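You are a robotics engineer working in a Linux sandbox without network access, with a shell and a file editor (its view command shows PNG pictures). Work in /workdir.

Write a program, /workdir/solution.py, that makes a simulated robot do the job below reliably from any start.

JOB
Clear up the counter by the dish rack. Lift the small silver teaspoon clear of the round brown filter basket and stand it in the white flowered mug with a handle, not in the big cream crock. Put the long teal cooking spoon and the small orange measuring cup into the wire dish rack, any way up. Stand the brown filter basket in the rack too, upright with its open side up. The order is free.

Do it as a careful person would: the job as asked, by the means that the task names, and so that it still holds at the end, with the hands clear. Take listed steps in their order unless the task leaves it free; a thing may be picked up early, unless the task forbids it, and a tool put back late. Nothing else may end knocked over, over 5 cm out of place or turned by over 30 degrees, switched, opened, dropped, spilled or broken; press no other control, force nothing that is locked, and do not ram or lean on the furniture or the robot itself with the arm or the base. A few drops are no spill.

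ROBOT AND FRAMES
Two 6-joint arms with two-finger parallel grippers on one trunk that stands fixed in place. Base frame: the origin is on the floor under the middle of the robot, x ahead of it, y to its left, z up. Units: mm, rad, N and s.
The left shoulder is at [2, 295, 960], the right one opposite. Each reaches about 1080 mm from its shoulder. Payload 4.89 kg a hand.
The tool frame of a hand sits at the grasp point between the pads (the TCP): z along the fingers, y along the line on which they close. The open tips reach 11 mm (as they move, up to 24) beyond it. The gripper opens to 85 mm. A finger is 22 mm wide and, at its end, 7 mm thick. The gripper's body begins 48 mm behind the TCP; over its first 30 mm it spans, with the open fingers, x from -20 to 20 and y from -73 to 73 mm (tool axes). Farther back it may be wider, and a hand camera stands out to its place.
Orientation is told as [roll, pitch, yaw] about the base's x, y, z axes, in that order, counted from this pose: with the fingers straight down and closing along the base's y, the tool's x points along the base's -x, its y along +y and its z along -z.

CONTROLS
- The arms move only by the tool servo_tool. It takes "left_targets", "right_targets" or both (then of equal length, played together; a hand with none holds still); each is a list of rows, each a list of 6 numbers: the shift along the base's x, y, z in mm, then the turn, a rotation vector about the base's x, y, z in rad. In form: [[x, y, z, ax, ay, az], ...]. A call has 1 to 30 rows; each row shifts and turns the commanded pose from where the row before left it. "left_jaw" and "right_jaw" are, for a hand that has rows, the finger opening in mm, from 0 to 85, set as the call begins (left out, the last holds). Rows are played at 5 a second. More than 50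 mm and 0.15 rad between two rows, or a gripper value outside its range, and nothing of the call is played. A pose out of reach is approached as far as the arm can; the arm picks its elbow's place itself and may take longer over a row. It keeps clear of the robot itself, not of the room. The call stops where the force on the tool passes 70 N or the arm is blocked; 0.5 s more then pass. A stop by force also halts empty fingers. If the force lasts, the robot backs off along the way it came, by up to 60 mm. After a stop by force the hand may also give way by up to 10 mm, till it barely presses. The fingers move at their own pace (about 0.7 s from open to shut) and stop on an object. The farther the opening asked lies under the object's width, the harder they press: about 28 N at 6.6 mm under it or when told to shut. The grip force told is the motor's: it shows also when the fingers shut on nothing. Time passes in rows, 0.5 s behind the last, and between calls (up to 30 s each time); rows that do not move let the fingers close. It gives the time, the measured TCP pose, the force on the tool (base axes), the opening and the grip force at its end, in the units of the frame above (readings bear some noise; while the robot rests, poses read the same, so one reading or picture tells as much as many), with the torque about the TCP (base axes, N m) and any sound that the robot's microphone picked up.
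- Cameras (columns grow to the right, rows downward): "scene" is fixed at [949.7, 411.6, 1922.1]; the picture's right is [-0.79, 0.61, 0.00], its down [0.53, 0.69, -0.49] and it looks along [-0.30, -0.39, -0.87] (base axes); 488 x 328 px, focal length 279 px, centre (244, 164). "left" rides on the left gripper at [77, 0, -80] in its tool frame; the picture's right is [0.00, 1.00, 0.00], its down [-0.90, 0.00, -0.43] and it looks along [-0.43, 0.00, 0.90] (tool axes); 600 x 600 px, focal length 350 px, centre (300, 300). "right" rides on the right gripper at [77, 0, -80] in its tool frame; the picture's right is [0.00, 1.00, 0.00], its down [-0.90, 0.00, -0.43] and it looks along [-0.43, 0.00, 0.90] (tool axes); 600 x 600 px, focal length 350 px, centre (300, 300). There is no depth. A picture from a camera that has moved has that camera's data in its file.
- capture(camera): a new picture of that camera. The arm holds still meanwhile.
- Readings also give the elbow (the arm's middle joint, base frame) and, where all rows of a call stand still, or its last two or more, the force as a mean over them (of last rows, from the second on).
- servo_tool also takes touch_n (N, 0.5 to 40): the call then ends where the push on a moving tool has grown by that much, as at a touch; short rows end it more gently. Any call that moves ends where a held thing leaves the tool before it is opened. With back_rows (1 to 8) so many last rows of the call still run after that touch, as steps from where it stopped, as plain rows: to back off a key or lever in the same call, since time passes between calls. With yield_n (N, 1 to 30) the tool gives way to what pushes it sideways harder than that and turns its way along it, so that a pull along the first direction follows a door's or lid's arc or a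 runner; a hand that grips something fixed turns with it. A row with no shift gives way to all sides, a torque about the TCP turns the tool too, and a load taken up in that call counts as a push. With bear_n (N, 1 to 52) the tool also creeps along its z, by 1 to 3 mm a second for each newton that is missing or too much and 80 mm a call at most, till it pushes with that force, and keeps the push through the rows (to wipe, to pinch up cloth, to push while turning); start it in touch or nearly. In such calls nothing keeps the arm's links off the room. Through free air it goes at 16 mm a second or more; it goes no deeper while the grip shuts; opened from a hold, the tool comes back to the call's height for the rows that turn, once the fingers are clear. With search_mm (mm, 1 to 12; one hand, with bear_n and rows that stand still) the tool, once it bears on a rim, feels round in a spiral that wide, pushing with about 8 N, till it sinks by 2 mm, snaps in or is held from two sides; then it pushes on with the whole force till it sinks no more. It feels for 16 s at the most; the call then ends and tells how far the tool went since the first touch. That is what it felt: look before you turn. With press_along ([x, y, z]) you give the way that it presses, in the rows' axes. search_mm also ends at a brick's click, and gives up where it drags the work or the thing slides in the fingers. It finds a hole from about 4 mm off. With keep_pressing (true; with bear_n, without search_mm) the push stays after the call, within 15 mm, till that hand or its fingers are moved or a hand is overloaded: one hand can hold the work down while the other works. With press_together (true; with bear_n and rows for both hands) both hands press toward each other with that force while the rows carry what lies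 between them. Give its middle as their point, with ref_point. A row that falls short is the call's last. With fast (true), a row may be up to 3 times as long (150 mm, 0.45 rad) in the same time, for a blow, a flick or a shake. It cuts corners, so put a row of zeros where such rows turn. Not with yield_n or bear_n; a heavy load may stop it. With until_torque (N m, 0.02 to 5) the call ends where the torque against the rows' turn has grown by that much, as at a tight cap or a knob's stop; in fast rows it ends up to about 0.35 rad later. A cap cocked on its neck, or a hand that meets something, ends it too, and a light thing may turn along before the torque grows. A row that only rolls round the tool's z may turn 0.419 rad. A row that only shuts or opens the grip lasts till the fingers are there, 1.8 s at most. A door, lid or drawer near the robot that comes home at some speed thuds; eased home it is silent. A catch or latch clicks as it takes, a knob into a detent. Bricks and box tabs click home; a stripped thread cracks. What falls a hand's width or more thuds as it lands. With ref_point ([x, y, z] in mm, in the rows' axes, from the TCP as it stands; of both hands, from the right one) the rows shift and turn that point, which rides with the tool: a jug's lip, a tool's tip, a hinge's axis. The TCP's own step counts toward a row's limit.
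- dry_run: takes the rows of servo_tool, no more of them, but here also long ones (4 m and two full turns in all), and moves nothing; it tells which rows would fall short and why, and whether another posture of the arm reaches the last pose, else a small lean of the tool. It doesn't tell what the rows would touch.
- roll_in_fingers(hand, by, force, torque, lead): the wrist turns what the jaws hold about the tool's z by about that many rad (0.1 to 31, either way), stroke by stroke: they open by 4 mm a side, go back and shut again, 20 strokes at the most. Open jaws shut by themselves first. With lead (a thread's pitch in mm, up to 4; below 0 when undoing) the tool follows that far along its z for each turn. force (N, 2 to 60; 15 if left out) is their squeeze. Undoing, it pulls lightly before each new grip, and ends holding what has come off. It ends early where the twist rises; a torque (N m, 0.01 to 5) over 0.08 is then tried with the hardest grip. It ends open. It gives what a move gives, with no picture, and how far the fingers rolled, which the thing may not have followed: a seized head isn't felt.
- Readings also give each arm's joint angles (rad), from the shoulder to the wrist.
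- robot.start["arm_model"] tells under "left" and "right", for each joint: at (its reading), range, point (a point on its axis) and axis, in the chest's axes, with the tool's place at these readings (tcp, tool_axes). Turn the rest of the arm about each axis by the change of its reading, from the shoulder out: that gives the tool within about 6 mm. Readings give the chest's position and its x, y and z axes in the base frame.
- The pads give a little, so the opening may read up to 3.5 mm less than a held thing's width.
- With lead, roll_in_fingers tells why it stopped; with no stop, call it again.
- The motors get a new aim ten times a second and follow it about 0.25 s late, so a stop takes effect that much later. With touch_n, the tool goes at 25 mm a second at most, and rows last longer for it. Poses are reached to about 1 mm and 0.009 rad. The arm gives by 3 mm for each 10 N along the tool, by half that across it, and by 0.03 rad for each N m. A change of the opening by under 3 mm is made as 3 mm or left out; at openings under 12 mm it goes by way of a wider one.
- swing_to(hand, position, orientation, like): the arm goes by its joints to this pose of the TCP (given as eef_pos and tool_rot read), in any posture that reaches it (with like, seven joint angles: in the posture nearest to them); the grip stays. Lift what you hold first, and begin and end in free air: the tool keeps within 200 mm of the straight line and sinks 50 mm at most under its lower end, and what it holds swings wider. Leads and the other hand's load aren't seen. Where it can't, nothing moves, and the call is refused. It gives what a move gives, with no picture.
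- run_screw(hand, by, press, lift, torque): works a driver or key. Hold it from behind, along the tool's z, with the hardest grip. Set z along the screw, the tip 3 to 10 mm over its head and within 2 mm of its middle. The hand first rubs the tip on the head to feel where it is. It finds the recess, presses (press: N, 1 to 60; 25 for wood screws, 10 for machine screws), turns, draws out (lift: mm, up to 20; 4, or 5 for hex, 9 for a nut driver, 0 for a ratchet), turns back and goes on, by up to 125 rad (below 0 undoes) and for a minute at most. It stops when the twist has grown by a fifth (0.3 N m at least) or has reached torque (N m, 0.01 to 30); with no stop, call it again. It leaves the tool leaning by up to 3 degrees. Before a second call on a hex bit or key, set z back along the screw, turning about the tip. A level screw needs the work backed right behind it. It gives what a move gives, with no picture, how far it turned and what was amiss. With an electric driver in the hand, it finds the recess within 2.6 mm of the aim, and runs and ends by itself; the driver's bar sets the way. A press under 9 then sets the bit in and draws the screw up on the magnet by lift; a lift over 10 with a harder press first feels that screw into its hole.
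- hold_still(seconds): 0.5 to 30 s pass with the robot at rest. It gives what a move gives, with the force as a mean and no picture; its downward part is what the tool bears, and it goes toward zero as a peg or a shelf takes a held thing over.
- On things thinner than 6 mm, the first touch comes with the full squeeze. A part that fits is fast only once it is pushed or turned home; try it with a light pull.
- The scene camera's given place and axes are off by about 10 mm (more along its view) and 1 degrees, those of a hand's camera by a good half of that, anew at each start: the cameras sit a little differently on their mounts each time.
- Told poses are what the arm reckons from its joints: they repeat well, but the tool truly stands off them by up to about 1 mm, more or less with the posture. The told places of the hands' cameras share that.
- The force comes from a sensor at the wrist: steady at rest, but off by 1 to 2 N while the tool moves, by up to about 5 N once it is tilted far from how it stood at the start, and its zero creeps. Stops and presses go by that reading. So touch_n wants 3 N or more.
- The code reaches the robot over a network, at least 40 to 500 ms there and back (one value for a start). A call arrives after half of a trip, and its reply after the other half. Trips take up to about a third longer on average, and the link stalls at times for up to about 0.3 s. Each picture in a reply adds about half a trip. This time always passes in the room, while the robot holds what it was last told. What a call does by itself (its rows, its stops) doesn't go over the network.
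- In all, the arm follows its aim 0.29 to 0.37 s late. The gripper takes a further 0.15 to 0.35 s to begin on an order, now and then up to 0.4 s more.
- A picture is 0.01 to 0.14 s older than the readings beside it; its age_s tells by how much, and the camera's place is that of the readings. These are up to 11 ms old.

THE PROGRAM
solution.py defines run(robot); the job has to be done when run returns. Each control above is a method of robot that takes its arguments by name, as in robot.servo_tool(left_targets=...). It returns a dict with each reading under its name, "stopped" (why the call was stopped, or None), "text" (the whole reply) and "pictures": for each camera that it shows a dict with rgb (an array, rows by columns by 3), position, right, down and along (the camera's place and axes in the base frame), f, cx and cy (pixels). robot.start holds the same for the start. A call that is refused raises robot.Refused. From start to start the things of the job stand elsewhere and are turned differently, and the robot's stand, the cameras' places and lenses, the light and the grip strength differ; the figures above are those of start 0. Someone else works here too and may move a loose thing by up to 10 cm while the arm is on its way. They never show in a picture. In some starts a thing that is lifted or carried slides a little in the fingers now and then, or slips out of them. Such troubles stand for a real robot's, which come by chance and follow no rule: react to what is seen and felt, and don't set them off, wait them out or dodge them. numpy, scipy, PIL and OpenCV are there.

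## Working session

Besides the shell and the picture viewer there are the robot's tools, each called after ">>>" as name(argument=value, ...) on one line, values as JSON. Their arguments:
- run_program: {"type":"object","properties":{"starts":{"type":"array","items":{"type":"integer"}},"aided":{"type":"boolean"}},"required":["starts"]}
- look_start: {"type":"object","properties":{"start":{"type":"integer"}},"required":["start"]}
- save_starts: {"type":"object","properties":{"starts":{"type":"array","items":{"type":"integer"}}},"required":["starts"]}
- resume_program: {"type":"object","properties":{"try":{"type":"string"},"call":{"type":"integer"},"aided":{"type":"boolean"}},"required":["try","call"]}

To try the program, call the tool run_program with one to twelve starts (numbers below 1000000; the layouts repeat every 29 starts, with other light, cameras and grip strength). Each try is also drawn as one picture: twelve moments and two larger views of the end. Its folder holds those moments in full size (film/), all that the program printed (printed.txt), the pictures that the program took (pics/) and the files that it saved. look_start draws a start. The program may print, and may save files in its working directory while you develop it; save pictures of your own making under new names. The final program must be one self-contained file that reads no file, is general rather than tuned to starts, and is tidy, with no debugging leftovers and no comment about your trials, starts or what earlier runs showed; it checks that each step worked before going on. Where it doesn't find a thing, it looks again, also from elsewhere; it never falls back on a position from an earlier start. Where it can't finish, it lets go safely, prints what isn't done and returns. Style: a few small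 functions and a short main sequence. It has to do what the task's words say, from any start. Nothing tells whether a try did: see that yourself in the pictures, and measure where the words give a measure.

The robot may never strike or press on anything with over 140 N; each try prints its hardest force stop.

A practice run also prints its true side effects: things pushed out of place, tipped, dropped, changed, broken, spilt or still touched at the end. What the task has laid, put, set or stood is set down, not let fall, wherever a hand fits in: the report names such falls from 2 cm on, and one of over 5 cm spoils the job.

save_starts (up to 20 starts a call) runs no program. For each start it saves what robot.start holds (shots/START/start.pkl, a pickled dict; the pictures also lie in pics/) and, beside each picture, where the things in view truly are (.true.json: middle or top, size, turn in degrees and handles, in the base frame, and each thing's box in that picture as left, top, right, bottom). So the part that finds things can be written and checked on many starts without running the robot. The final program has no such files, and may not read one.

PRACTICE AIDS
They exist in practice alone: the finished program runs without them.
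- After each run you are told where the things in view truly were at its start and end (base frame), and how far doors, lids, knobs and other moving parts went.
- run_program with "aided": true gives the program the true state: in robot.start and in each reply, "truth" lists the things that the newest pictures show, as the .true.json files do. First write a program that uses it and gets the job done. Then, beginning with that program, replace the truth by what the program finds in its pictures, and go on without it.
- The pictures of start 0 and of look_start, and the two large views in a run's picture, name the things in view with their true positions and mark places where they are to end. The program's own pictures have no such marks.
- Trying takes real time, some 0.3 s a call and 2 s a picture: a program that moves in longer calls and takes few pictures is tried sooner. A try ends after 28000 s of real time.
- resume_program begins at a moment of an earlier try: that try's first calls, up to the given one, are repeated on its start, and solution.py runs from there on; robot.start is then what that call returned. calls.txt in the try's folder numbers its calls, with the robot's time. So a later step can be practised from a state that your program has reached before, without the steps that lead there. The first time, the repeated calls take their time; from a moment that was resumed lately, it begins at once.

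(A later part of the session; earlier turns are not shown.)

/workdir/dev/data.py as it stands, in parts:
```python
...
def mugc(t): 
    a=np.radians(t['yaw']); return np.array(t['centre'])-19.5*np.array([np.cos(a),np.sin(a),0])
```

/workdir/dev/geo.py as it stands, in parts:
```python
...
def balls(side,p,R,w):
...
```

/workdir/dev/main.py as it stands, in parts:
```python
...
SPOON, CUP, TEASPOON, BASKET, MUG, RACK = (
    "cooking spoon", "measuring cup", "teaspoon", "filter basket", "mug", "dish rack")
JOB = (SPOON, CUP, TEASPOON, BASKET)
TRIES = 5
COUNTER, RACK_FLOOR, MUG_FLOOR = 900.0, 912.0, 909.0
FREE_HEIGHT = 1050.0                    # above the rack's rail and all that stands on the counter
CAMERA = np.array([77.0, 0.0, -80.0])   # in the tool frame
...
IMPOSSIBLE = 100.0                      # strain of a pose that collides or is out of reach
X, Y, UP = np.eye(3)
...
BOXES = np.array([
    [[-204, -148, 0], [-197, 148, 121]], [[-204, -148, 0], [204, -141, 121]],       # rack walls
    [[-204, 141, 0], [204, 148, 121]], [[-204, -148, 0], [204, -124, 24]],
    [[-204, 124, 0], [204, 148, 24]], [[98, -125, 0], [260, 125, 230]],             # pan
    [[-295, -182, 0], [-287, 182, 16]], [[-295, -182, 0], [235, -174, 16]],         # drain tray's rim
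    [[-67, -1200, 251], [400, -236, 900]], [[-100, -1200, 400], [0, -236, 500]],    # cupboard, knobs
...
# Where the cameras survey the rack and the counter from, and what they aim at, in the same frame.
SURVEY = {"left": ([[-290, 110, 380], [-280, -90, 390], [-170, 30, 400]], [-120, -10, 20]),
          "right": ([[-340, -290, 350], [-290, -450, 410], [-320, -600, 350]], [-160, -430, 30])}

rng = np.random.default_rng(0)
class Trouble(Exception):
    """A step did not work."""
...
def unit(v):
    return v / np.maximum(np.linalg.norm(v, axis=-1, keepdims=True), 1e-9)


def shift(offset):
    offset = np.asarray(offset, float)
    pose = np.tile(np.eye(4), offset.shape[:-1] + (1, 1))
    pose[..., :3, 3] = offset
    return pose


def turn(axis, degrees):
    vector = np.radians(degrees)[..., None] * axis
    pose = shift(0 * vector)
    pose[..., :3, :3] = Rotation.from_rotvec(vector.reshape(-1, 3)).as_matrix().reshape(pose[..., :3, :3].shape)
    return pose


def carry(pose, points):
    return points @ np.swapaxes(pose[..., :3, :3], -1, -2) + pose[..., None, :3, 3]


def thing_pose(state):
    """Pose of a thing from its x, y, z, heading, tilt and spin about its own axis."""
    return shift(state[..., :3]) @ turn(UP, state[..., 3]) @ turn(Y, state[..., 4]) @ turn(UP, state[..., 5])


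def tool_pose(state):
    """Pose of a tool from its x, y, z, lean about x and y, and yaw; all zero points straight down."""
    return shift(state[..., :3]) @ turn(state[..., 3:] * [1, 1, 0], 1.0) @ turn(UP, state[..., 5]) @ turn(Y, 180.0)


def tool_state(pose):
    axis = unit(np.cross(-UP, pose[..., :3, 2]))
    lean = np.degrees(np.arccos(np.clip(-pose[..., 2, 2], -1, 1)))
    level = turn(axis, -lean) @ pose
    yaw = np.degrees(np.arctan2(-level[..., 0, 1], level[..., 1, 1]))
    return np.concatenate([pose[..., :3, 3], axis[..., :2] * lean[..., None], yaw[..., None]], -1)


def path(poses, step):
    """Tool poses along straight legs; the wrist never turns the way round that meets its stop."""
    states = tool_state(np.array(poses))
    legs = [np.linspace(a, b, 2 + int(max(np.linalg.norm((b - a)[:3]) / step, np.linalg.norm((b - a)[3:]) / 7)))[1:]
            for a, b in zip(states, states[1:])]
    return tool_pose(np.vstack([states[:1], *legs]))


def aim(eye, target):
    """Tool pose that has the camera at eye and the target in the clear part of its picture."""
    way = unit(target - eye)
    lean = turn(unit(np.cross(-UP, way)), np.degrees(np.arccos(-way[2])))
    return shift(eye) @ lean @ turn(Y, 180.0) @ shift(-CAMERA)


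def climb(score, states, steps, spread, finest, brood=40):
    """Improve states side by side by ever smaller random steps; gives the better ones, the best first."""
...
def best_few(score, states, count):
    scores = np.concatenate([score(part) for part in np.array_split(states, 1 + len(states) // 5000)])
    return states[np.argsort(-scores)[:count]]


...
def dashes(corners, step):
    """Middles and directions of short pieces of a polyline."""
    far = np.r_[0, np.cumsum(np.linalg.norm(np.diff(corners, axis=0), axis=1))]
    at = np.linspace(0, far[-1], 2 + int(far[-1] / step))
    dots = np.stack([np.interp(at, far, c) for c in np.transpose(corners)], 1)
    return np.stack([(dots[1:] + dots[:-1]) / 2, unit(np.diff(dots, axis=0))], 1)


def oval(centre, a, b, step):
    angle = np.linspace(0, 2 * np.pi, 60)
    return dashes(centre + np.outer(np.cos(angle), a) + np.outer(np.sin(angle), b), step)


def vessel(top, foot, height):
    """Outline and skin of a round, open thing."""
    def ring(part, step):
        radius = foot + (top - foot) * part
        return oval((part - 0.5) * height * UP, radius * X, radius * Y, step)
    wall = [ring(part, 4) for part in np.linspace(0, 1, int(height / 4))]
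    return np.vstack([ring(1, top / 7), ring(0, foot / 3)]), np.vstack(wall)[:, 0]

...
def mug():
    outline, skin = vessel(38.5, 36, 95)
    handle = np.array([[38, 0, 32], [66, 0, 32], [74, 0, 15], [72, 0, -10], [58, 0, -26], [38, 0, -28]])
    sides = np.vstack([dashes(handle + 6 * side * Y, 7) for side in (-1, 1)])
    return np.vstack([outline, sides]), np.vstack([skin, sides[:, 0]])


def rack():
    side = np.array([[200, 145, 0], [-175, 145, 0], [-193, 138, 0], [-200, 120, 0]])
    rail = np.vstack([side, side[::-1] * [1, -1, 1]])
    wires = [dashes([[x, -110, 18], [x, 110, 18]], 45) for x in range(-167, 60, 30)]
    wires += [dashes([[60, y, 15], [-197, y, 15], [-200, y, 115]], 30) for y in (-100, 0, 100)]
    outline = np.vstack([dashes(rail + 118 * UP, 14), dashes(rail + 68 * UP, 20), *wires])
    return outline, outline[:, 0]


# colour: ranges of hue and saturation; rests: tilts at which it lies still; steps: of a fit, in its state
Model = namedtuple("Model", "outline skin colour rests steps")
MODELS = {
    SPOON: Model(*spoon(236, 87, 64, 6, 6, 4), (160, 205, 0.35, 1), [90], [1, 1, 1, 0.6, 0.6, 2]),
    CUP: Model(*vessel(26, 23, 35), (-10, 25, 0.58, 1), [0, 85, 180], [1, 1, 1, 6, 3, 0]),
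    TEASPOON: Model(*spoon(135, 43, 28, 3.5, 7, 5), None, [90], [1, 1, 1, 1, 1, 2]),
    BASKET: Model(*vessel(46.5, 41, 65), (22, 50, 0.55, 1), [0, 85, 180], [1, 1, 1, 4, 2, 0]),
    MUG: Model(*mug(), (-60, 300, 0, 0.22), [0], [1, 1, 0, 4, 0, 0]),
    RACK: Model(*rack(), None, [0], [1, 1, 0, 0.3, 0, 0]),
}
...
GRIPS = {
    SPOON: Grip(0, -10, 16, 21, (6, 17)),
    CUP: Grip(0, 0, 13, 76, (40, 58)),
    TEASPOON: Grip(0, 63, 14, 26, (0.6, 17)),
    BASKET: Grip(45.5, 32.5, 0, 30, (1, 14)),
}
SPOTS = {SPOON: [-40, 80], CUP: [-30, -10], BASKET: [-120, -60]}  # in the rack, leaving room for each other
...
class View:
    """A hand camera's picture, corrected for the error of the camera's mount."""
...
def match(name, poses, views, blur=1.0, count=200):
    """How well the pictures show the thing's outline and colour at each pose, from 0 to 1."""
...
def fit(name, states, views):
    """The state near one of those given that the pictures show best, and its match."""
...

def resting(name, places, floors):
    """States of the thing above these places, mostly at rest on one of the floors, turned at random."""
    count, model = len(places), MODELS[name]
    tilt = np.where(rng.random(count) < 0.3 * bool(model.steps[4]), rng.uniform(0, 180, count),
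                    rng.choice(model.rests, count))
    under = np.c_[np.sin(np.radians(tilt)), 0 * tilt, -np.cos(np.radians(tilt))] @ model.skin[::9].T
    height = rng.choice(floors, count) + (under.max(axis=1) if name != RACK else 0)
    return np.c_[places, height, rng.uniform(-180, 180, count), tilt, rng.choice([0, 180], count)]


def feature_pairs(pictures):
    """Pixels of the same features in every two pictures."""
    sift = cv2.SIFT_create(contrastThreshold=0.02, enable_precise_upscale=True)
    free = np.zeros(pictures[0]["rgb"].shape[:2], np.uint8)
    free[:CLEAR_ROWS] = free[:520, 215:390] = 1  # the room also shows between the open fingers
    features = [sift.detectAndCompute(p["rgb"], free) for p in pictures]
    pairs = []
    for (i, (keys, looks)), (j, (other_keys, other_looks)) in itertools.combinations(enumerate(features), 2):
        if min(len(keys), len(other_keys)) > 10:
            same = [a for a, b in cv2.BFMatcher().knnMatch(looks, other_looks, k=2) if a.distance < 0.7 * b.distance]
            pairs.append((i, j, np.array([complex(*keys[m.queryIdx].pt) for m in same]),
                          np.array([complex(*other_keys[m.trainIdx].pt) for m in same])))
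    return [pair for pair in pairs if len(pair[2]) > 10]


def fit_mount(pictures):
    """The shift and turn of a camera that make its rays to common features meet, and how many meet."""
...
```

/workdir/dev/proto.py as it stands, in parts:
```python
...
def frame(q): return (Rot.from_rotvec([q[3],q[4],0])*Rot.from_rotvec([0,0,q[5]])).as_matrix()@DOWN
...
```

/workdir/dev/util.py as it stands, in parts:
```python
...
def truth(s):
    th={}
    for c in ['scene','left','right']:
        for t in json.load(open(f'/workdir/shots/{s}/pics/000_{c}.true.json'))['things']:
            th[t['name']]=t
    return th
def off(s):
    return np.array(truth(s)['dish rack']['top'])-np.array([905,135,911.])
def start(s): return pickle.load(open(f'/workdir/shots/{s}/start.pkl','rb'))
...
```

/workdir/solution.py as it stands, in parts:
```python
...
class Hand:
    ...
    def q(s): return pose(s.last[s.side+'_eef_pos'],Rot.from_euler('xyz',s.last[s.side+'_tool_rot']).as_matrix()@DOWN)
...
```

```bash
cd /workdir; python3 - <<'E'
s=open('dev/main.py').read()
s=s.replace('''    def ring(part, step):
        radius = foot + (top - foot) * part
        return oval((part - 0.5) * height * UP, radius * X, radius * Y, step)
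    wall = [ring(part, 4) for part in np.linspace(0, 1, int(height / 4))]
    return np.vstack([ring(1, top / 7), ring(0, foot / 3)]), np.vstack(wall)[:, 0]''','''    def ring(radius, part, step):
        return oval((part - 0.5) * height * UP, radius * X, radius * Y, step)
    outline = [ring(top, 1, top / 5), ring(top - 3, 1, top / 4), ring(foot, 0, foot / 3)]
    wall = [ring(foot + (top - foot) * part - 1, part, 4) for part in np.linspace(0, 1, int(height / 4))]
    return np.vstack(outline), np.vstack(wall)[:, 0]''')
s=s.replace("vessel(38.5, 36, 95)","vessel(39.5, 36, 95)").replace("vessel(26, 23, 35)","vessel(26.5, 23, 35)").replace("vessel(46.5, 41, 65)","vessel(48, 41, 65)")
s=s.replace('''    wires = [dashes([[x, -110, 18], [x, 110, 18]], 45) for x in range(-167, 60, 30)]
    wires += [dashes([[60, y, 15], [-197, y, 15], [-200, y, 115]], 30) for y in (-100, 0, 100)]
    outline = np.vstack([dashes(rail + 118 * UP, 14), dashes(rail + 68 * UP, 20), *wires])''','''    wires = [dashes([[x, -110, 12], [x, 110, 12]], 45) for x in range(-168, 60, 30)]
    tray = dashes([[-100, 184, 15], [-289, 184, 15], [-289, -184, 15], [-100, -184, 15]], 25)
    outline = np.vstack([dashes(rail + 118 * UP, 14), dashes(rail + 68 * UP, 20), *wires, tray])''')
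s=s.replace("[1, 1, 1, 1, 1, 2]","[1, 1, 1, 1, 1, 0.5]")
a=s.index("def resting(");b=s.index("def feature_pairs")
s=s[:a]+'''def lowest(name, states):
    """How far the thing reaches below its middle."""
    return -(thing_pose(states)[..., 2, :3] @ MODELS[name].skin[::7].T).min(axis=-1)


def scatter(name, places, floors, tilts):
    """States of the thing at these places, turned at random, resting on one of the floors."""
    count = len(places)
    states = np.c_[places, rng.choice(floors, count), rng.uniform(-180, 180, count),
                   rng.choice(tilts, count), rng.choice([0, 180], count)]
    states[:, 2] += lowest(name, states)
    return states


def haunts(name, scene):
    """Where the thing may be, the likelier first: places, floors and tilts."""
    def near(other):
        return scene[other][:2] + rng.normal(0, 12, (12000, 2))

    def over(low, high, count):
        return scene[RACK][:2] + rng.uniform(low, high, (count, 2))
    if name == MUG:
        yield over([-310, -700], [40, -200], 20000), [COUNTER], [0]
    elif name != TEASPOON:
        tilts = [*MODELS[name].rests] * 12 + [*range(0, 180, 15)]
        yield over([-320, -680], [100, 180], 20000), [COUNTER, RACK_FLOOR, RACK_FLOOR + 50], tilts
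    else:
        if MUG in scene:
            yield near(MUG), [MUG_FLOOR], range(10, 45, 3)
        if BASKET in scene:
            yield near(BASKET), [scene[BASKET][2] + 32.5], [90]
            yield near(BASKET), [scene[BASKET][2] - 30], range(35, 70, 3)
        yield over([-310, -680], [40, -200], 250000), [COUNTER], [90]
        yield over([-280, -170], [100, 170], 150000), [COUNTER + 4, RACK_FLOOR], [90]


def find(name, scene, views):
    """The thing's state, or None if the pictures don't show it."""
    for places, floors, tilts in haunts(name, scene):
        state, _ = fit(name, scatter(name, places, floors, tilts), views)
        turned = scatter(name, state[:2] + rng.normal(0, 3, (2000, 2)), floors, tilts)
        state, score = fit(name, np.vstack([state, turned]), views)
        if score > MODELS[name].seen:
            return state
    return None


'''+s[b:]
s=s.replace('''# colour: ranges of hue and saturation; rests: tilts at which it lies still; steps: of a fit, in its state
Model = namedtuple("Model", "outline skin colour rests steps")''','''# colour: ranges of hue and saturation; rests: tilts at which it lies still;
# steps: how freely a fit changes each part of its state; seen: the match from which it counts as found
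Model = namedtuple("Model", "outline skin colour rests steps seen")''')
for k,v in (("[1, 1, 1, 0.6, 0.6, 2]",.4),("[1, 1, 1, 6, 3, 0]",.4),("[1, 1, 1, 1, 1, 0.5]",.45),("[1, 1, 1, 4, 2, 0]",.3),("[1, 1, 0, 4, 0, 0]",.45),("[1, 1, 0, 0.3, 0, 0]",.25)):
    s=s.replace(k+")",k+f", {v})")
s+='''

# ---------------------------------------------------------------- planning

def hand_balls(jaw):
    """Balls that cover a hand, in the tool frame: x, y, z, radius and how close each may come to things."""
    half, tip = jaw / 2, 24.4 - 13.4 * (jaw / 85) ** 2.5
    links = [(half + 17, tip - 47), (0.3 * jaw + 36, -46 - 0.18 * jaw), (0.11 * jaw + 54, -68 - 0.22 * jaw)]
    pads = [(x, side * (half + r), tip - back, r, 3) for side in (-1, 1) for x in (-7.5, 0, 7.5)
            for back, r in ((3.5, 3.5), (13, 3.5), (26, 4))]
    fingers = [(x, side * y, z, 11, 1.5) for side in (-1, 1) for x in (-9, 9) for y, z in links]
    body = [(0, 22, -75, 22, 1), (0, -22, -75, 22, 1), (84, 0, -100, 22, 1), (-40, 0, -102, 26, 1)]
    return np.array(pads + fingers + body + [(0, 0, -back, 42, 1) for back in range(125, 300, 34)])


def arm_posture(hand, poses):
    """Points along the wrist and forearm, the reach to spare and the wrist's roll, for tool poses."""
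    wrist = poses[..., :3, 3] - 242 * poses[..., :3, 2]
    x, y = np.moveaxis((wrist - hand.base)[..., :2], -1, 0)
    heading = np.arctan2(y, x) + hand.sign * np.arcsin(134 / np.maximum(np.hypot(x, y), 134))
    ahead = np.stack([np.cos(heading), np.sin(heading), 0 * x], -1)
    across = np.cross(UP, ahead)
    link = unit(np.cross(across, poses[..., :3, 2]))
    knuckle = wrist + 100 * link
    far, high = np.sum((knuckle - hand.base) * ahead, -1), (knuckle - hand.base)[..., 2]
    span = np.hypot(far, high)
    rise = np.arctan2(high, far) + np.arccos(np.clip((425 ** 2 + span ** 2 - 392 ** 2) / (850 * span), -1, 1))
    elbow = hand.base + 425 * (np.cos(rise)[..., None] * ahead + np.sin(rise)[..., None] * UP)
    end = knuckle + 127 * hand.sign * across
    points = [(wrist + knuckle) / 2, knuckle + 20 * link, (knuckle + end) / 2]
    points += [end + part * (elbow - end) for part in np.linspace(0, 0.75, 6)]
    roll = np.degrees(np.arccos(np.clip(np.sum(link * poses[..., :3, 0], -1), -1, 1)))
    return np.stack(points, -2), 425 + 392 - span, roll


class Room:
    """What a hand has to keep clear of: the fixed boxes and the things of a scene."""

    def __init__(self, scene, without=None):
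        skins = [carry(thing_pose(scene[name]), MODELS[name].skin) for name in scene if name not in (RACK, without)]
        self.things = cKDTree(np.vstack([np.zeros((1, 3)), *skins]))
        self.to_rack = np.linalg.inv(thing_pose(scene[RACK]))

    def distance(self, points):
        flat = points.reshape(-1, 3)
        x, y, z = np.float32(carry(self.to_rack, flat).T)
        least = self.things.query(flat, distance_upper_bound=65)[0] ** 2
        for low, high in np.float32(BOXES):
            least = np.minimum(least, sum((c - np.clip(c, a, b)) ** 2 for c, a, b in zip((x, y, z), low, high)))
        return np.sqrt(least).reshape(points.shape[:-1])

    def strain(self, hand, poses, jaw, load=None):
        """0 where the arm, hand and load (points in the tool frame) are well clear and within easy reach."""
        balls, (arm, spare, roll) = hand_balls(jaw), arm_posture(hand, poses)
        centres = carry(poses, balls[:, :3])
        above = centres[..., 2] - COUNTER + 18 * (balls[:, 4] > 2)  # the pads may go down till they touch
        gaps = [((np.minimum(self.distance(centres), above) - balls[:, 3]) * balls[:, 4]).min(axis=-1),
                self.distance(arm).min(axis=-1) - 45, spare - 3, 168 - roll]
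        if load is not None:
            gaps.append(0.8 * self.distance(carry(poses, load)).min(axis=-1) - 1)
        return IMPOSSIBLE * (np.clip(1 - np.array(gaps) / 16, 0, None) ** 2).max(axis=0)


def load_of(name, grasps):
    """Points of a held thing in the tool frame; a grasp is the tool's pose in the thing's frame."""
    skin = MODELS[name].skin
    return carry(np.linalg.inv(grasps), skin[np.linspace(0, len(skin) - 1, 50).astype(int)])


def grasps_of(name, choices):
    """Grasps from their spin about the thing's axis, pitch about the closing line and the camera's side."""
    grip, (spin, pitch, side) = GRIPS[name], choices.T
    return (turn(UP, spin) @ shift([0, grip.radius, grip.height]) @ turn(Y, 180 + pitch)
            @ turn(UP, 180.0 * (side > 0)) @ shift(-grip.depth * UP))


def goal_range(name, scene):
    """Lowest and highest state in which the thing may be set down."""
    if name == TEASPOON:
        middle, leeway = [*scene[MUG][:2], 0, 0, 0, 0], [15, 15, 0, 180, 20, 180]
    else:
        tilt = np.degrees(np.arccos(np.cos(np.radians(scene[name][4]))))
        tilt = 0 if name == BASKET else min(MODELS[name].rests, key=lambda rest: abs(rest - tilt))
        spin = 180 * (thing_pose(scene[name])[2, 0] > 0)
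        middle, leeway = [*scene[RACK][:2] + [-45, 0], 0, 0, tilt, spin], [125, 100, 0, 180, 0, 0]
    return np.subtract(middle, leeway), np.add(middle, leeway)


def goal_poses(name, states):
    height = (MUG_FLOOR if name == TEASPOON else RACK_FLOOR) + lowest(name, states)
    return thing_pose(np.c_[states[:, :2], height, states[:, 3:]])


def stance_cost(hand, room, poses, jaw, load=None):
    """Strain of standing at the poses and of rising from them, and a little for leaning and turning."""
    state = tool_state(poses)
    return (room.strain(hand, poses, jaw, load) + 0.4 * room.strain(hand, shift(70 * UP) @ poses, jaw)
            + 0.15 * np.hypot(state[:, 3], state[:, 4]) + (state[:, 5] / 70) ** 4)


def hold_cost(name, poses, choices):
    """How unsure the hold is: a lean keeps the pads high on a rod; a flat handle rolls unless met squarely."""
    off_flat = np.abs(choices[:, 0] % 180 - 90)
    if name == TEASPOON:
        return np.minimum(0.6 * off_flat, 25 + 2 * (90 - off_flat))
    return np.degrees(np.arccos(np.clip(-poses[:, 2, 2], -1, 1))) * (name == SPOON)


def place_cost(hand, name, scene, room, grasps, states):
    poses = goal_poses(name, states) @ grasps
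    detour = np.linalg.norm(states[:, :2] - scene[RACK][:2] - SPOTS[name], axis=1) if name in SPOTS else 0
    return stance_cost(hand, room, poses, GRIPS[name].jaw, load_of(name, grasps)) + 0.15 * detour


def cheapest(cost, low, high, seeds=None):
    """The choice between low and high that costs least, and that cost."""
    def score(choices):
        return -cost(np.clip(choices, low, high))
    seeds = best_few(score, rng.uniform(low, high, (3000, len(low))) if seeds is None else seeds, 24)
    best = np.clip(climb(score, seeds, (high - low) / 100, 30, 1, brood=16)[0], low, high)
    return best, cost(best[None])[0]


def plan_grasp(hand, name, scene):
    """The grasp with which the thing can best be both taken and set down, and its cost."""
    def pick_cost(choices):
        poses = thing_pose(scene[name]) @ grasps_of(name, choices)
        return stance_cost(hand, full, poses, GRIPS[name].jaw) + hold_cost(name, poses, choices)

    def cost(choices):
        grasps = grasps_of(name, choices[:, :3])
        return pick_cost(choices[:, :3]) + place_cost(hand, name, scene, rest, grasps, choices[:, 3:])
    full, rest = Room(scene), Room(scene, without=name)
    low, high = (np.r_[360 * side, 150 * side, side, end] for side, end in zip((-1, 1), goal_range(name, scene)))
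    seeds = rng.uniform(low, high, (6000, 9))
    seeds[:, :3] = rng.choice(best_few(lambda choices: -pick_cost(choices), seeds[:, :3], 150), len(seeds))
    best, total = cheapest(cost, low, high, seeds)
    return grasps_of(name, best[None, :3])[0], total


def plan_place(hand, name, scene, grasp):
    """The tool pose at which the held thing rests in its place."""
    room = Room(scene, without=name)
    best, cost = cheapest(lambda states: place_cost(hand, name, scene, room, grasp, states), *goal_range(name, scene))
    if cost > 1.5 * IMPOSSIBLE:
        raise Trouble("there is no room to set it down")
    return goal_poses(name, best[None])[0] @ grasp


def easiest(hand, room, routes, jaw, load):
    """The route with the least strain; its first pose, where the hand may be in touch, doesn't count."""
    strains = [room.strain(hand, path(route, 12)[1:], jaw, load) for route in routes]
    best = np.argmin([strain.max() + strain.mean() + 0.05 * len(strain) for strain in strains])
    if strains[best].max() > IMPOSSIBLE:
        raise Trouble("there is no free way")
    return routes[best]


def way_out(hand, room, pose, jaw, load=None, axial=False):
    """Poses from a tight place up into free air: first straight up or back along the tool, then aslant."""
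    bottom = carry(pose, hand_balls(jaw)[:, :3] if load is None else load)[:, 2].min()
    rise, first = max(FREE_HEIGHT - bottom, 30), -pose[:3, 2] if axial else UP
    routes = [[pose, shift(min(straight, rise) * first) @ pose, shift(rise * UP - back * X) @ pose]
              for straight in ((25, 40) if axial else (25, 60, 105, 150)) for back in (0, 35, 70, 110)]
    return easiest(hand, room, routes, jaw, load)


# ---------------------------------------------------------------- acting

class Hand:
    def __init__(self, robot, side):
        self.robot, self.side, self.sign = robot, side, 1 if side == "left" else -1
        self.reading = robot.start
        self.base = np.add(robot.start["chest position"], [60, 420 * self.sign, 0])
        self.park = tool_pose(np.array([480, 310 * self.sign, 1230, 0, -10, 0.0]))
        self.mount = np.zeros(6)
        self.load = None  # points of the held thing in the tool frame

    @property
    def pose(self):
        pose = shift(self.reading[f"{self.side}_eef_pos"])
        pose[:3, :3] = Rotation.from_euler("xyz", self.reading[f"{self.side}_tool_rot"]).as_matrix()
        return pose @ turn(Y, 180.0)

    @property
    def width(self):
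        return self.reading[f"{self.side}_width"]

    def look(self):
        return self.robot.capture(camera=self.side)["pictures"][self.side]

    def grip(self, jaw):
        self.reading = self.robot.servo_tool(**{f"{self.side}_targets": [[0] * 6], f"{self.side}_jaw": jaw})

    def move(self, *goals, step=35, **options):
        """Go through the poses, or as far as a touch if touch_n is given; gives the mm left to the last."""
        poses = path([self.pose, *goals], step)
        turns = Rotation.from_matrix(poses[:, :3, :3])
        rows = np.c_[np.diff(poses[:, :3, 3], axis=0), (turns[1:] * turns[:-1].inv()).as_rotvec()]
        for first in range(0, len(rows), 30):
            self.reading = self.robot.servo_tool(**{f"{self.side}_targets": rows[first:first + 30].tolist()}, **options)
            stop = self.reading["stopped"]
            if self.load is not None and ("left the tool" in (stop or "") or self.width < 0.5):
                self.load = None
                raise Trouble("it slipped out of the fingers")
            if stop and "touch_n" not in options:
                raise Trouble(stop)
            if stop:
                break
        return np.linalg.norm((self.pose - goals[-1])[:3, 3])

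    def travel(self, room, goal):
        """Go to a pose in free air, by a detour if need be."""
        detours = [shift([-back, 0, up]) for back in (0, 60, 140) for up in (0, 50)]
        routes = [[self.pose, detour @ self.pose, detour @ goal, goal] for detour in detours]
        if self.move(*easiest(self, room, routes, self.width, self.load)[1:]) > 10:
            raise Trouble("the arm fell short")

    def feel(self, route, beyond=0):
        """Go down a way out to its start or to a touch; gives how many mm short the hand stopped."""
        goal, near = route[0], route[1]
        way = unit((goal - near)[:3, 3])
        short = self.move(near, shift(-22 * way) @ goal, step=8, touch_n=7)
        if short > 6:
            return short + 22
        return self.move(shift(beyond * way) @ goal, step=2, touch_n=4) - beyond

    def withdraw(self, room):
        """Leave whatever is near and go back in front of the robot."""
        if self.pose[2, 3] < FREE_HEIGHT + 20:
            self.move(*way_out(self, room, self.pose, self.width, self.load)[1:])
        if np.linalg.norm(self.pose - self.park) > 10:
            self.travel(room, self.park)

    def calibrate(self):
        """Find how the camera sits on its mount; gives the views taken for that."""
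        pictures = [self.robot.start["pictures"][self.side]]
        stands = np.array([[540, 0, 1250, 0, 18, 0], [540, -70, 1210, 22, -4, 60], [540, 70, 1210, -22, -4, -60],
                           [500, 60, 1290, -6, -17, 0], [590, -60, 1220, 5, -22, 0], [620, 0, 1180, 0, -8, 0]], float)
        for extra in range(3):
            for stand in stands + rng.uniform(-10, 10, stands.shape) * extra:
                self.move(tool_pose(stand + [0, 250 * self.sign, 0, 0, 0, 0]), step=45)
                pictures.append(self.look())
            self.mount, agreeing = fit_mount(pictures)
            if agreeing > 300:
                self.move(self.park)
                return [View(picture, self.mount) for picture in pictures]
        raise Trouble(f"the {self.side} camera could not be calibrated")

    def watch(self, room, eyes, target):
        """Views of the target from the given places."""
        views = []
        for eye in eyes:
            self.travel(room, aim(eye, target))
            views.append(View(self.look(), self.mount))
        return views


def find_rack(hand):
    for _ in range(3):
        views = hand.calibrate()
        count = 20000
        states = np.c_[rng.uniform([800, -50], [1100, 320], (count, 2)), np.full(count, COUNTER),
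                       rng.normal(0, 4, count), np.zeros((count, 2))]
        state, score = fit(RACK, states, views)
        if score > MODELS[RACK].seen:
            return state
    raise Trouble("the dish rack was not found")


def survey(hands, rack_state):
    """The states of all things that are in sight, and the views; a missing one is sought from elsewhere too."""
    scene, views = {RACK: rack_state}, []
    for stray in (0, 35):
        for hand in hands:
            eyes, target = (np.add(points, rack_state[:3]) for points in SURVEY[hand.side])
            views += hand.watch(Room(scene), eyes + stray * rng.uniform([-2, -1, -1], [0, 1, 0], eyes.shape), target)
            hand.withdraw(Room(scene))
        scene[RACK], _ = fit(RACK, rack_state + rng.normal(0, 8, (200, 6)) * MODELS[RACK].steps, views)
        for name in (MUG, BASKET, CUP, SPOON, TEASPOON):
            if name not in scene and (state := find(name, scene, views)) is not None:
                scene[name] = state
        if len(scene) == len(MODELS):
            break
    return scene, views


def choose_grasp(hands, name, scene):
    """The nearer hand that can do the move, and its grasp."""
    on_left = scene[name][1] > scene[RACK][1] - 170
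    for hand in hands if on_left else hands[::-1]:
        grasp, cost = plan_grasp(hand, name, scene)
        if cost < 1.8 * IMPOSSIBLE:
            return hand, grasp
    raise Trouble("no hand can get at it")


def pick_up(hand, name, scene, views, grasp):
    """Take the thing and lift it into free air; gives the grasp that the hand really has."""
    grip, full, rest = GRIPS[name], Room(scene), Room(scene, without=name)
    route = way_out(hand, full, thing_pose(scene[name]) @ grasp, grip.jaw, axial=True)
    lift = way_out(hand, rest, route[0], grip.widths[1], load_of(name, grasp))
    hand.grip(grip.jaw)
    hand.travel(full, route[-1])
    close = [View(hand.look(), hand.mount)]
    state, _ = fit(name, scene[name][None], views + close)
    if match(name, thing_pose(state[None]), close, 3.0)[0] < 0.5 * MODELS[name].seen:
        raise Trouble("it is no longer where it was")
    nudge = shift((state - scene[name])[:3] + UP)
    short = hand.feel([nudge @ pose for pose in route])
    if short < 12:
        hand.grip(0)
    if not grip.widths[0] < hand.width < grip.widths[1]:
        hand.grip(grip.jaw)
        hand.move(*(nudge @ pose for pose in route[1 + (short > 30):]))
        raise Trouble("the fingers did not get hold of it")
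    grasp = np.linalg.inv(nudge @ thing_pose(scene[name])) @ hand.pose
    hand.load = load_of(name, grasp)
    hand.move(shift(20 * UP) @ hand.pose, *lift[1:], step=20)
    return grasp


def check_over_mug(hand, other, scene, grasp):
    """With the other hand's camera, see where the mug is now and how the teaspoon sits in the fingers."""
    held = hand.pose @ np.linalg.inv(grasp)
    target = (held[:3, 3] + scene[MUG][:3]) / 2 + 20 * UP
    eyes = target + np.array([[-250, 270, 170], [-140, 320, 200]]) * [1, other.sign, 1]
    views = other.watch(Room(scene, without=TEASPOON), eyes, target)
    scene[MUG] = find(MUG, scene, views)
    if scene[MUG] is None:
        del scene[MUG]
        raise Trouble("the mug is no longer where it was")
    pinch = hand.pose @ shift(GRIPS[TEASPOON].depth * UP)
    slid = pinch @ shift(rng.normal(0, 3, (4000, 3))) @ turn(Y, rng.normal(0, 15, 4000)) @ np.linalg.inv(pinch) @ held
    states = np.c_[slid[:, :3, 3], Rotation.from_matrix(slid[:, :3, :3]).as_euler("ZYZ", degrees=True)]
    state, score = fit(TEASPOON, states, views)
    return np.linalg.inv(thing_pose(state)) @ hand.pose if score > MODELS[TEASPOON].seen else grasp


def set_down(hand, name, room, goal):
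    """Lower the held thing until it rests at the goal, and let go."""
    route = way_out(hand, room, goal, GRIPS[name].jaw, hand.load)
    hand.travel(room, route[-1])
    if hand.feel(route, beyond=12) > 22:
        hand.move(route[-1])
        raise Trouble("something is in the way")
    hand.load = None
    hand.grip(GRIPS[name].jaw)
    hand.move(*route[1:], step=20)


def put_away(hands, name, scene, views):
    """Move one thing to its place; if that fails on the way, put it back."""
    if name not in scene or (name == TEASPOON and MUG not in scene):
        raise Trouble("it or its place was not found")
    hand, grasp = choose_grasp(hands, name, scene)
    grasp = pick_up(hand, name, scene, views, grasp)
    try:
        goal = plan_place(hand, name, scene, grasp)
        if name == TEASPOON:
            room = Room(scene, without=name)
            hand.travel(room, way_out(hand, room, goal, GRIPS[name].jaw, hand.load)[-1])
            grasp = check_over_mug(hand, hands[hand is hands[0]], scene, grasp)
            hand.load, goal = load_of(name, grasp), plan_place(hand, name, scene, grasp)
        set_down(hand, name, Room(scene, without=name), goal)
    except Trouble:
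        if hand.load is not None:
            set_down(hand, name, Room({RACK: scene[RACK]}), thing_pose(scene[name]) @ grasp)
        raise


def in_place(name, scene):
    if name not in scene or (name == TEASPOON and MUG not in scene):
        return False
    pose = thing_pose(scene[name])
    points = carry(pose, MODELS[name].skin)
    if name == TEASPOON:
        tip = points[points[:, 2].argmin()]
        return np.linalg.norm((tip - scene[MUG][:3])[:2]) < 40 and tip[2] < MUG_FLOOR + 25 and abs(pose[2, 2]) > 0.6
    x, y, z = carry(np.linalg.inv(thing_pose(scene[RACK])), points).T
    inside = np.abs(x).max() < 205 and np.abs(y).max() < 150 and z.min() < 30 and z.mean() < 70
    return inside and (name != BASKET or pose[2, 2] > 0.96)


def run(robot):
    hands = [Hand(robot, "left"), Hand(robot, "right")]
    tries, set_down_well, todo = dict.fromkeys(JOB, 0), set(), list(JOB)
    try:
        scene = {RACK: find_rack(hands[0])}
        hands[1].calibrate()
        while True:
            scene, views = survey(hands, scene[RACK])
            todo = [name for name in JOB if name not in set_down_well or not in_place(name, scene)]
            name = next((name for name in todo if tries[name] < TRIES), None)
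            if name is None:
                break
            tries[name] += 1
            set_down_well.discard(name)
            try:
                put_away(hands, name, scene, views)
                set_down_well.add(name)
            except Trouble as trouble:
                print(f"{name}: {trouble}")
            for hand in hands:
                hand.withdraw(Room(scene, without=name))
    except (Trouble, robot.Refused) as trouble:
        print(f"stopped: {trouble}")
    print("not done: " + ", ".join(todo) if todo else "done")
'''
open('dev/main.py','w').write(s)
E
cat > dev/sim.py <<'E'
"kinematic dry test of the planner over layouts"
import sys,time; sys.path.insert(0,'/workdir/dev')
import util, data, main
from main import *
np.set_printoptions(precision=0,suppress=True,linewidth=220)
def scene_of(s):
    T=util.truth(s); o=util.off(s)
    return {RACK:np.r_[o[:2]+[945,135],900,0,0,0],MUG:np.r_[data.mugc(T['mug'])[:2],947.5,T['mug']['yaw'],0,0],
      BASKET:np.r_[T['coffee filter basket']['centre'][:2],932.5,0,0,0],CUP:np.r_[T['quarter cup measure']['centre'][:2],917.5,0,0,0],
      SPOON:np.r_[T['cooking spoon']['centre'],93,90,180],TEASPOON:np.r_[T['teaspoon']['centre'][:2],966.5,90,90,180]}
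class Rb: 
    def __init__(s,n): s.start=util.start(n)
def worst(h,room,route,jaw,load=None): return room.strain(h,path(route,12)[1:],jaw,load).max()
if __name__=='__main__':
  for s in map(int,sys.argv[1:]):
    sc=scene_of(s); rb=Rb(s); H=[Hand(rb,'left'),Hand(rb,'right')]; o=np.r_[util.off(s),0,0,0]
    out=[]
    for h in H:
        eyes,t=(np.add(p,sc[RACK][:3]) for p in SURVEY[h.side]); out+=[Room(sc).strain(h,aim(e,t),85) for e in eyes]
    print(s,o[:2],'survey',np.array(out))
    for n in JOB:
        t=time.time()
        try:
            h=H[n!=SPOON]; g,c=plan_grasp(h,n,sc); P=thing_pose(sc[n])@g; G=plan_place(h,n,sc,g); j=GRIPS[n].jaw; L=load_of(n,g); full,rest=Room(sc),Room(sc,n)
            print('  ',n[:8],round(c),tool_state(P)-o,tool_state(G)-o,np.array([full.strain(h,P,j),rest.strain(h,G,j,L)]),end=' ')
            r1=way_out(h,full,P,j,axial=True); r2=way_out(h,rest,P,GRIPS[n].widths[1],L); r3=way_out(h,rest,G,j,L)
            print(np.array([worst(h,full,r1,j),worst(h,rest,r2,GRIPS[n].widths[1],L),worst(h,rest,r3,j,L),worst(h,rest,[r2[-1],r3[-1]],j,L)]),round(time.time()-t,1))
            Q=G@np.linalg.inv(g); sc[n]=np.r_[Q[:3,3],Rotation.from_matrix(Q[:3,:3]).as_euler('ZYZ',degrees=True)]
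        except Trouble as e: print('TROUBLE',n,e)
E
python3 -W ignore dev/sim.py 0 1 2 4
```

```text
0 [0. 0.] survey [   0.    0. 1245.    0.    0.    0.]
   cooking  34 [690.  87. 926.  -1. -19. -87.] [901. 199. 927.  18.  -7. -15.] [0. 0.] [ 0.  9. 39.  0.] 1.7
   measurin 22 [ 657. -189.  930.    3.   -9.   20.] [802.  80. 942.   2.  -9.  10.] [0. 1.] [ 0.  0. 18.  1.] 2.8
   teaspoon 41 [847. -80. 970.   9. -74.  95.] [ 816. -381. 1036.  -10.  -84.   -8.] [3. 0.] [ 0. 20.  0.  0.] 5.3
   filter b 21 [ 847. -184.  965.   -9.  -30.  -16.] [900.  84. 977.  12. -28.  23.] [0. 0.] [0. 0. 0. 1.] 3.4
1 [-50.   0.] survey [  0.   0. 116.   0.   0.   0.]
   cooking  28 [690.  87. 926.  -1. -19. -87.] [914. 209. 927.  19.  -5.  -8.] [0. 0.] [0. 9. 0. 0.] 1.9
   measurin 19 [ 723. -138.  930.   -1.   -2.  -13.] [796. 103. 942.   0.  -3.   2.] [0. 0.] [ 0.  0. 53.  2.] 2.8
   teaspoon 41 [847. -80. 970.   9. -75.  95.] [ 770. -394. 1036.    7.  -84.    4.] [4. 0.] [ 1. 20.  0.  0.] 5.2
   filter b 13 [ 826. -110.  965.    9.   -8.   49.] [842.  98. 977.  10.  -7.  54.] [0. 0.] [0. 0. 0. 0.] 3.5
2 [ 0. 50.] survey [  0.   0. 812.   0.   0.   0.]
   cooking  29 [690.  88. 926.  -3. -19. -88.] [913. 208. 927.  18.  -7.  -9.] [0. 0.] [0. 9. 3. 0.] 1.6
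   measurin 45 [ 717. -169.  930.    0.  -19.    0.] [820.  79. 942.   4. -19.  12.] [ 0. 22.] [ 0.  0. 22.  0.] 2.9
   teaspoon 40 [847. -80. 970.   9. -74.  95.] [ 771. -346. 1036.    9.  -84.    5.] [3. 0.] [ 1. 20.  0.  0.] 4.9
   filter b 25 [ 818. -123.  965.   36.  -15.   68.] [828. 122. 977.  -3. -39.  -4.] [ 0. 10.] [ 0.  0. 20.  0.] 3.5
4 [  0. -50.] survey [   0.   92. 1881.    0.    0.    0.]
   cooking  34 [690.  87. 926.   1. -19.  93.] [893. 182. 927. -17.  -9.  27.] [0. 0.] [0. 9. 0. 0.] 2.1
   measurin 12 [ 650. -210.  929.    0.  -27.    0.] [906. 119. 941.  14. -23.  30.] [0. 0.] [0. 0. 0. 0.] 2.4
   teaspoon 40 [846. -80. 970.   9. -76.  95.] [ 771. -392. 1036.    6.  -84.    2.] [4. 0.] [ 1. 21.  0.  0.] 4.6
   filter b 11 [848. -96. 965.   7. -26.  16.] [816. 114. 977.   7. -26.  14.] [0. 2.] [0. 0. 1. 0.] 3.4
```

```bash
cd /workdir; python3 - <<'E'
s=open('dev/main.py').read()
s=s.replace("return shift(eye) @ lean @ turn(Y, 180.0) @ shift(-CAMERA)","return shift(eye) @ lean @ turn(Y, 189.0) @ shift(-CAMERA)")
s=s.replace('''"left": ([[-290, 110, 380], [-280, -90, 390], [-170, 30, 400]], [-120, -10, 20]),
          "right": ([[-340, -290, 350], [-290, -450, 410], [-320, -600, 350]], [-160, -430, 30])}''','''"left": ([[-300, 140, 350], [-260, 30, 350], [-350, -100, 350]], [-135, -10, 20]),
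          "right": ([[-350, -290, 350], [-290, -450, 390], [-330, -600, 350]], [-175, -430, 30])}''')
s=s.replace("[*scene[MUG][:2], 0, 0, 0, 0], [15, 15, 0, 180, 20, 180]","[*scene[MUG][:2], 0, 0, 16, 0], [15, 15, 0, 180, 4, 180]")
s=s.replace("shift(70 * UP)","shift(105 * UP)")
s=s.replace("+ 0.15 * detour","+ 0.25 * detour")
s=s.replace('''seeds, 24)
    best = np.clip(climb(score, seeds, (high - low) / 100, 30, 1, brood=16)[0], low, high)''','''seeds, 30)
    best = np.clip(climb(score, seeds, (high - low) / 100, 30, 0.7, brood=24)[0], low, high)''')
open('dev/main.py','w').write(s)
E
cat > /tmp/v.py <<'E'
import sys; sys.path.insert(0,'/workdir/dev')
from sim import *
for s in range(29):
    sc=scene_of(s); rb=Rb(s); H=[Hand(rb,'left'),Hand(rb,'right')]; out=[]
    for h in H:
        eyes,t=(np.add(p,sc[RACK][:3]) for p in SURVEY[h.side]); out+=[Room(sc).strain(h,aim(e,t),85) for e in eyes]
    for d in ([0,0],[60,-70],[-30,100]):
      t=np.r_[sc[MUG][:2]+d,1050]
      out+=[Room(sc).strain(H[0],aim(e,t),85) for e in t+np.array([[-250, 270, 170], [-140, 320, 200]])]
    print(s,util.off(s)[:2],(sc[MUG][:2]-util.off(s)[:2]),np.array(out))
E
python3 -W ignore /tmp/v.py;  python3 -W ignore dev/sim.py 0 1 2 4
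```

```text
0 [0. 0.] [ 809. -381.] [  0.   0.   0.   0.   0.   0.   0.   0.   0. 381.   0.   0.]
1 [-50.   0.] [ 762. -394.] [0. 0. 0. 0. 0. 0. 0. 0. 0. 0. 0. 0.]
2 [ 0. 50.] [ 763. -347.] [0. 0. 0. 0. 0. 0. 0. 0. 0. 0. 0. 0.]
3 [0. 0.] [ 763. -340.] [0. 0. 0. 0. 0. 0. 0. 0. 0. 0. 0. 0.]
4 [  0. -50.] [ 763. -392.] [ 0.  0.  0.  0.  0.  0.  0.  0.  0. 20.  0.  0.]
5 [ 0. 50.] [ 838. -350.] [  0.   0.   0.   0.   0.   0.   0.   0.   0. 173.   0.   0.]
6 [ 0. 50.] [ 774. -361.] [0. 0. 0. 0. 0. 0. 0. 0. 0. 0. 0. 0.]
7 [0. 0.] [ 768. -428.] [0. 0. 0. 0. 0. 0. 0. 0. 0. 4. 0. 0.]
8 [-50.   0.] [ 829. -312.] [ 0.  0.  0.  0.  0.  0.  0.  0.  0. 25.  0.  0.]
9 [ 50. -50.] [ 846. -383.] [   0.    0.    0.    0.    0.    0.    0.  204.   66. 4290.    0.    0.]
10 [0. 0.] [ 748. -451.] [0. 0. 0. 0. 0. 0. 0. 0. 0. 1. 0. 0.]
11 [50.  0.] [ 736. -415.] [ 0.  0.  0.  0.  0.  0.  0.  0.  0. 35.  0.  0.]
12 [0. 0.] [ 790. -340.] [0. 0. 0. 0. 0. 0. 0. 0. 0. 0. 0. 0.]
13 [  0. -50.] [ 817. -437.] [   0.    0.    0.    0.    0.    0.    0.    0.    0. 2108.    0.    0.]
14 [ 0. 50.] [ 744. -443.] [0. 0. 0. 0. 0. 0. 0. 0. 0. 0. 0. 0.]
15 [ 0. 50.] [ 797. -332.] [0. 0. 0. 0. 0. 0. 0. 0. 0. 0. 0. 0.]
16 [-50. -50.] [ 677. -364.] [0. 0. 0. 0. 0. 0. 0. 0. 0. 0. 0. 0.]
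17 [  0. -50.] [ 710. -420.] [0. 0. 0. 0. 0. 0. 0. 0. 0. 0. 0. 0.]
18 [-50.   0.] [ 805. -413.] [  0.   0.   0.   0.   0.   0.   0.   0.   0. 319.   0.   0.]
19 [50.  0.] [ 786. -375.] [  0.   0.   0.   0.   0.   0.   0.   0.   0. 316.   0.   0.]
20 [ 0. 50.] [ 709. -391.] [0. 0. 0. 0. 0. 0. 0. 0. 0. 0. 0. 0.]
21 [  0. -50.] [ 767. -326.] [0. 0. 0. 0. 0. 0. 0. 0. 0. 0. 0. 0.]
22 [-50.   0.] [ 693. -446.] [0. 0. 0. 0. 0. 0. 0. 0. 0. 0. 0. 0.]
23 [ 0. 50.] [ 775. -402.] [0. 0. 0. 0. 0. 0. 0. 0. 0. 0. 0. 0.]
24 [-50.   0.] [ 712. -400.] [0. 0. 0. 0. 0. 0. 0. 0. 0. 0. 0. 0.]
25 [ 0. 50.] [ 676. -345.] [0. 0. 0. 0. 0. 0. 0. 0. 0. 0. 0. 0.]
26 [-50.   0.] [ 660. -387.] [0. 0. 0. 0. 0. 0. 0. 0. 0. 0. 0. 0.]
27 [-50.   0.] [ 835. -433.] [  0.   0.   0.   0.   0.   0.   0.   0.   0. 481.   0.   0.]
28 [-50.   0.] [ 702. -403.] [0. 0. 0. 0. 0. 0. 0. 0. 0. 0. 0. 0.]
0 [0. 0.] survey [0. 0. 0. 0. 0. 0.]
   cooking  31 [690.  88. 926.  -5. -19. -88.] [907. 205. 927.  17. -10. -13.] [0. 0.] [0. 9. 0. 0.] 1.9
   measurin 29 [ 664. -193.  928.   25.   23.  -47.] [ 885.  111.  940.   28.  -19. -123.] [0. 0.] [0. 0. 0. 0.] 2.9
   teaspoon 40 [846. -80. 969.   9. -79.  95.] [ 816. -382. 1036.  -10.  -84.   -8.] [5. 0.] [ 1. 22.  0.  0.] 5.7
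   filter b 10 [ 820. -119.  965.   22.  -12.   62.] [818. 116. 977.   2. -25.   4.] [0. 0.] [0. 0. 0. 0.] 4.6
1 [-50.   0.] survey [0. 0. 0. 0. 0. 0.]
   cooking  29 [690.  87. 926.  -0. -19. -87.] [914. 208. 927.  19.  -4.  -9.] [0. 0.] [0. 9. 0. 0.] 2.0
   measurin 19 [ 727. -132.  929.  -27.   13.   65.] [ 908.  117.  941.   26.  -14. -117.] [0. 0.] [48.  0.  0.  2.] 3.2
   teaspoon 40 [847. -80. 970.   9. -74.  95.] [ 770. -392. 1036.   19.  -82.   12.] [3. 0.] [ 1. 20.  0.  0.] 6.9
   filter b 5 [ 830. -106.  965.   11.  -13.   41.] [816. 120. 977.   3. -16.  11.] [0. 0.] [0. 0. 0. 0.] 4.6
2 [ 0. 50.] survey [0. 0. 0. 0. 0. 0.]
   cooking  28 [690.  88. 926.  -4. -19. -88.] [913. 208. 927.  18.  -8. -10.] [0. 0.] [0. 9. 0. 0.] 2.0
   measurin 16 [ 712. -169.  927.   -0.  -43.   -0.] [899. 115. 939.  23. -36.  33.] [0. 0.] [0. 0. 0. 0.] 3.4
   teaspoon 41 [846. -80. 969.   9. -79.  95.] [ 770. -346. 1036.    4.  -84.    1.] [6. 0.] [ 1. 23.  0.  0.] 6.0
   filter b 13 [860. -94. 965.   0. -34.   0.] [825. 116. 977.   6. -33.  10.] [0. 0.] [0. 0. 0. 0.] 4.8
4 [  0. -50.] survey [0. 0. 0. 0. 0. 0.]
   cooking  36 [690.  89. 926.  -6. -19. -88.] [895. 198. 927.  16. -12. -16.] [0. 0.] [0. 9. 7. 0.] 2.4
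   measurin 9 [ 650. -212.  929.    9.  -29.   18.] [909. 122. 941.  14. -27.  28.] [0. 0.] [0. 0. 0. 0.] 3.1
   teaspoon 40 [847. -80. 970.   9. -75.  95.] [ 770. -389. 1036.   17.  -83.   11.] [4. 0.] [ 1. 21.  0.  0.] 6.0
   filter b 5 [ 830. -106.  965.   11.  -13.   41.] [816. 120. 977.   3. -17.  11.] [0. 0.] [0. 0. 0. 0.] 4.8
```

```bash
cd /workdir; python3 - <<'E'
s=open('dev/main.py').read()
s=s.replace("[[-250, 270, 170], [-140, 320, 200]]","[[-290, 260, 150], [-210, 400, 200]]")
s=s.replace("(state[:, 5] / 70) ** 4","(state[:, 5] / 60) ** 4")
open('dev/main.py','w').write(s)
E
cat > dev/tail.py <<'E'


# ================= development wrapper (not part of the final program)
import time, pickle, traceback
np.set_printoptions(precision=1, suppress=True, linewidth=200)
_LOG = open("log.txt", "w")
def log(*a): print(*a, file=_LOG, flush=True)
class _Proxy:
    def __init__(s, r): s.r = r; s.start = r.start; s.Refused = r.Refused; s.n = 0; s.hook = None
    def capture(s, **k):
        s.n += 1; return s.r.capture(**k)
    def servo_tool(s, **k):
        s.n += 1
        l = s.r.servo_tool(**k); h = "left" if "left_targets" in k else "right"
        p = shift(l[h + "_eef_pos"]); p[:3, :3] = Rotation.from_euler("xyz", l[h + "_tool_rot"]).as_matrix()
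        log(" ", s.n, h[0], len(k[h + "_targets"]), {a: b for a, b in k.items() if "targets" not in a} or "", l["clock"], tool_state(p @ turn(Y, 180.0)),
            "F", l[h + "_contact_force"], "w", l[h + "_width"], l[h + "_gripper_force"], (l["stopped"] or "")[:90], *[x for x in l["text"].split("\n") if "heard" in x])
        return l
def _wrap(name, show):
    f = globals()[name]
    def g(*a, **k):
        t = time.process_time()
        try: r = f(*a, **k)
        except Trouble as e:
            log(name, "TROUBLE", e); raise
        log(name, show(r, *a, **k), "t", round(time.process_time() - t, 1)); return r
    globals()[name] = g
_SURVEYS = []
def _show_survey(r, *a):
    sc, views = r
    _SURVEYS.append((dict(sc), [(v.eye, v.axes, v.focal, v.centre, v.rgb) for v in views])); pickle.dump(_SURVEYS, open("surveys.pkl", "wb"))
    return "".join(f"\n     {n} {q} {match(n, thing_pose(q[None]), views)[0]:.2f}" for n, q in sc.items())
_wrap("survey", _show_survey)
_wrap("fit_mount", lambda r, *a: r)
_wrap("find_rack", lambda r, *a: r)
_wrap("plan_grasp", lambda r, h, n, sc: (h.side, n, round(r[1]), tool_state(thing_pose(sc[n]) @ r[0])))
_wrap("plan_place", lambda r, *a: tool_state(r))
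_wrap("pick_up", lambda r, h, n, sc, v, g: (r - g)[:3, 3])
_wrap("check_over_mug", lambda r, h, o, sc, g: (sc[MUG], carry(np.linalg.inv(r), np.array([[0, 0, -67.], [0, 0, 67]])).ravel(), carry(np.linalg.inv(g), np.array([[0, 0, -67.], [0, 0, 67]])).ravel()))
_wrap("set_down", lambda r, *a: "")
_match = match
def match(name, poses, views, blur=1.0, count=200):
    r = _match(name, poses, views, blur, count)
    if len(poses) == 1 and _VERB: log("       m", name, len(views), blur, poses[0, :3, 3], poses[0, :3, 2].round(2).tolist(), round(float(r[0]), 2))
    return r
_VERB = True
_run = run
def run(robot):
    _run(_Proxy(robot))
E
cat > dev/build.sh <<'E'
#!/bin/bash
cd /workdir; cat dev/main.py dev/tail.py "$@" > solution.py
E
chmod +x dev/build.sh; dev/build.sh; python3 -c "import ast;ast.parse(open('/workdir/solution.py').read())"
```

```text
(no output)
```

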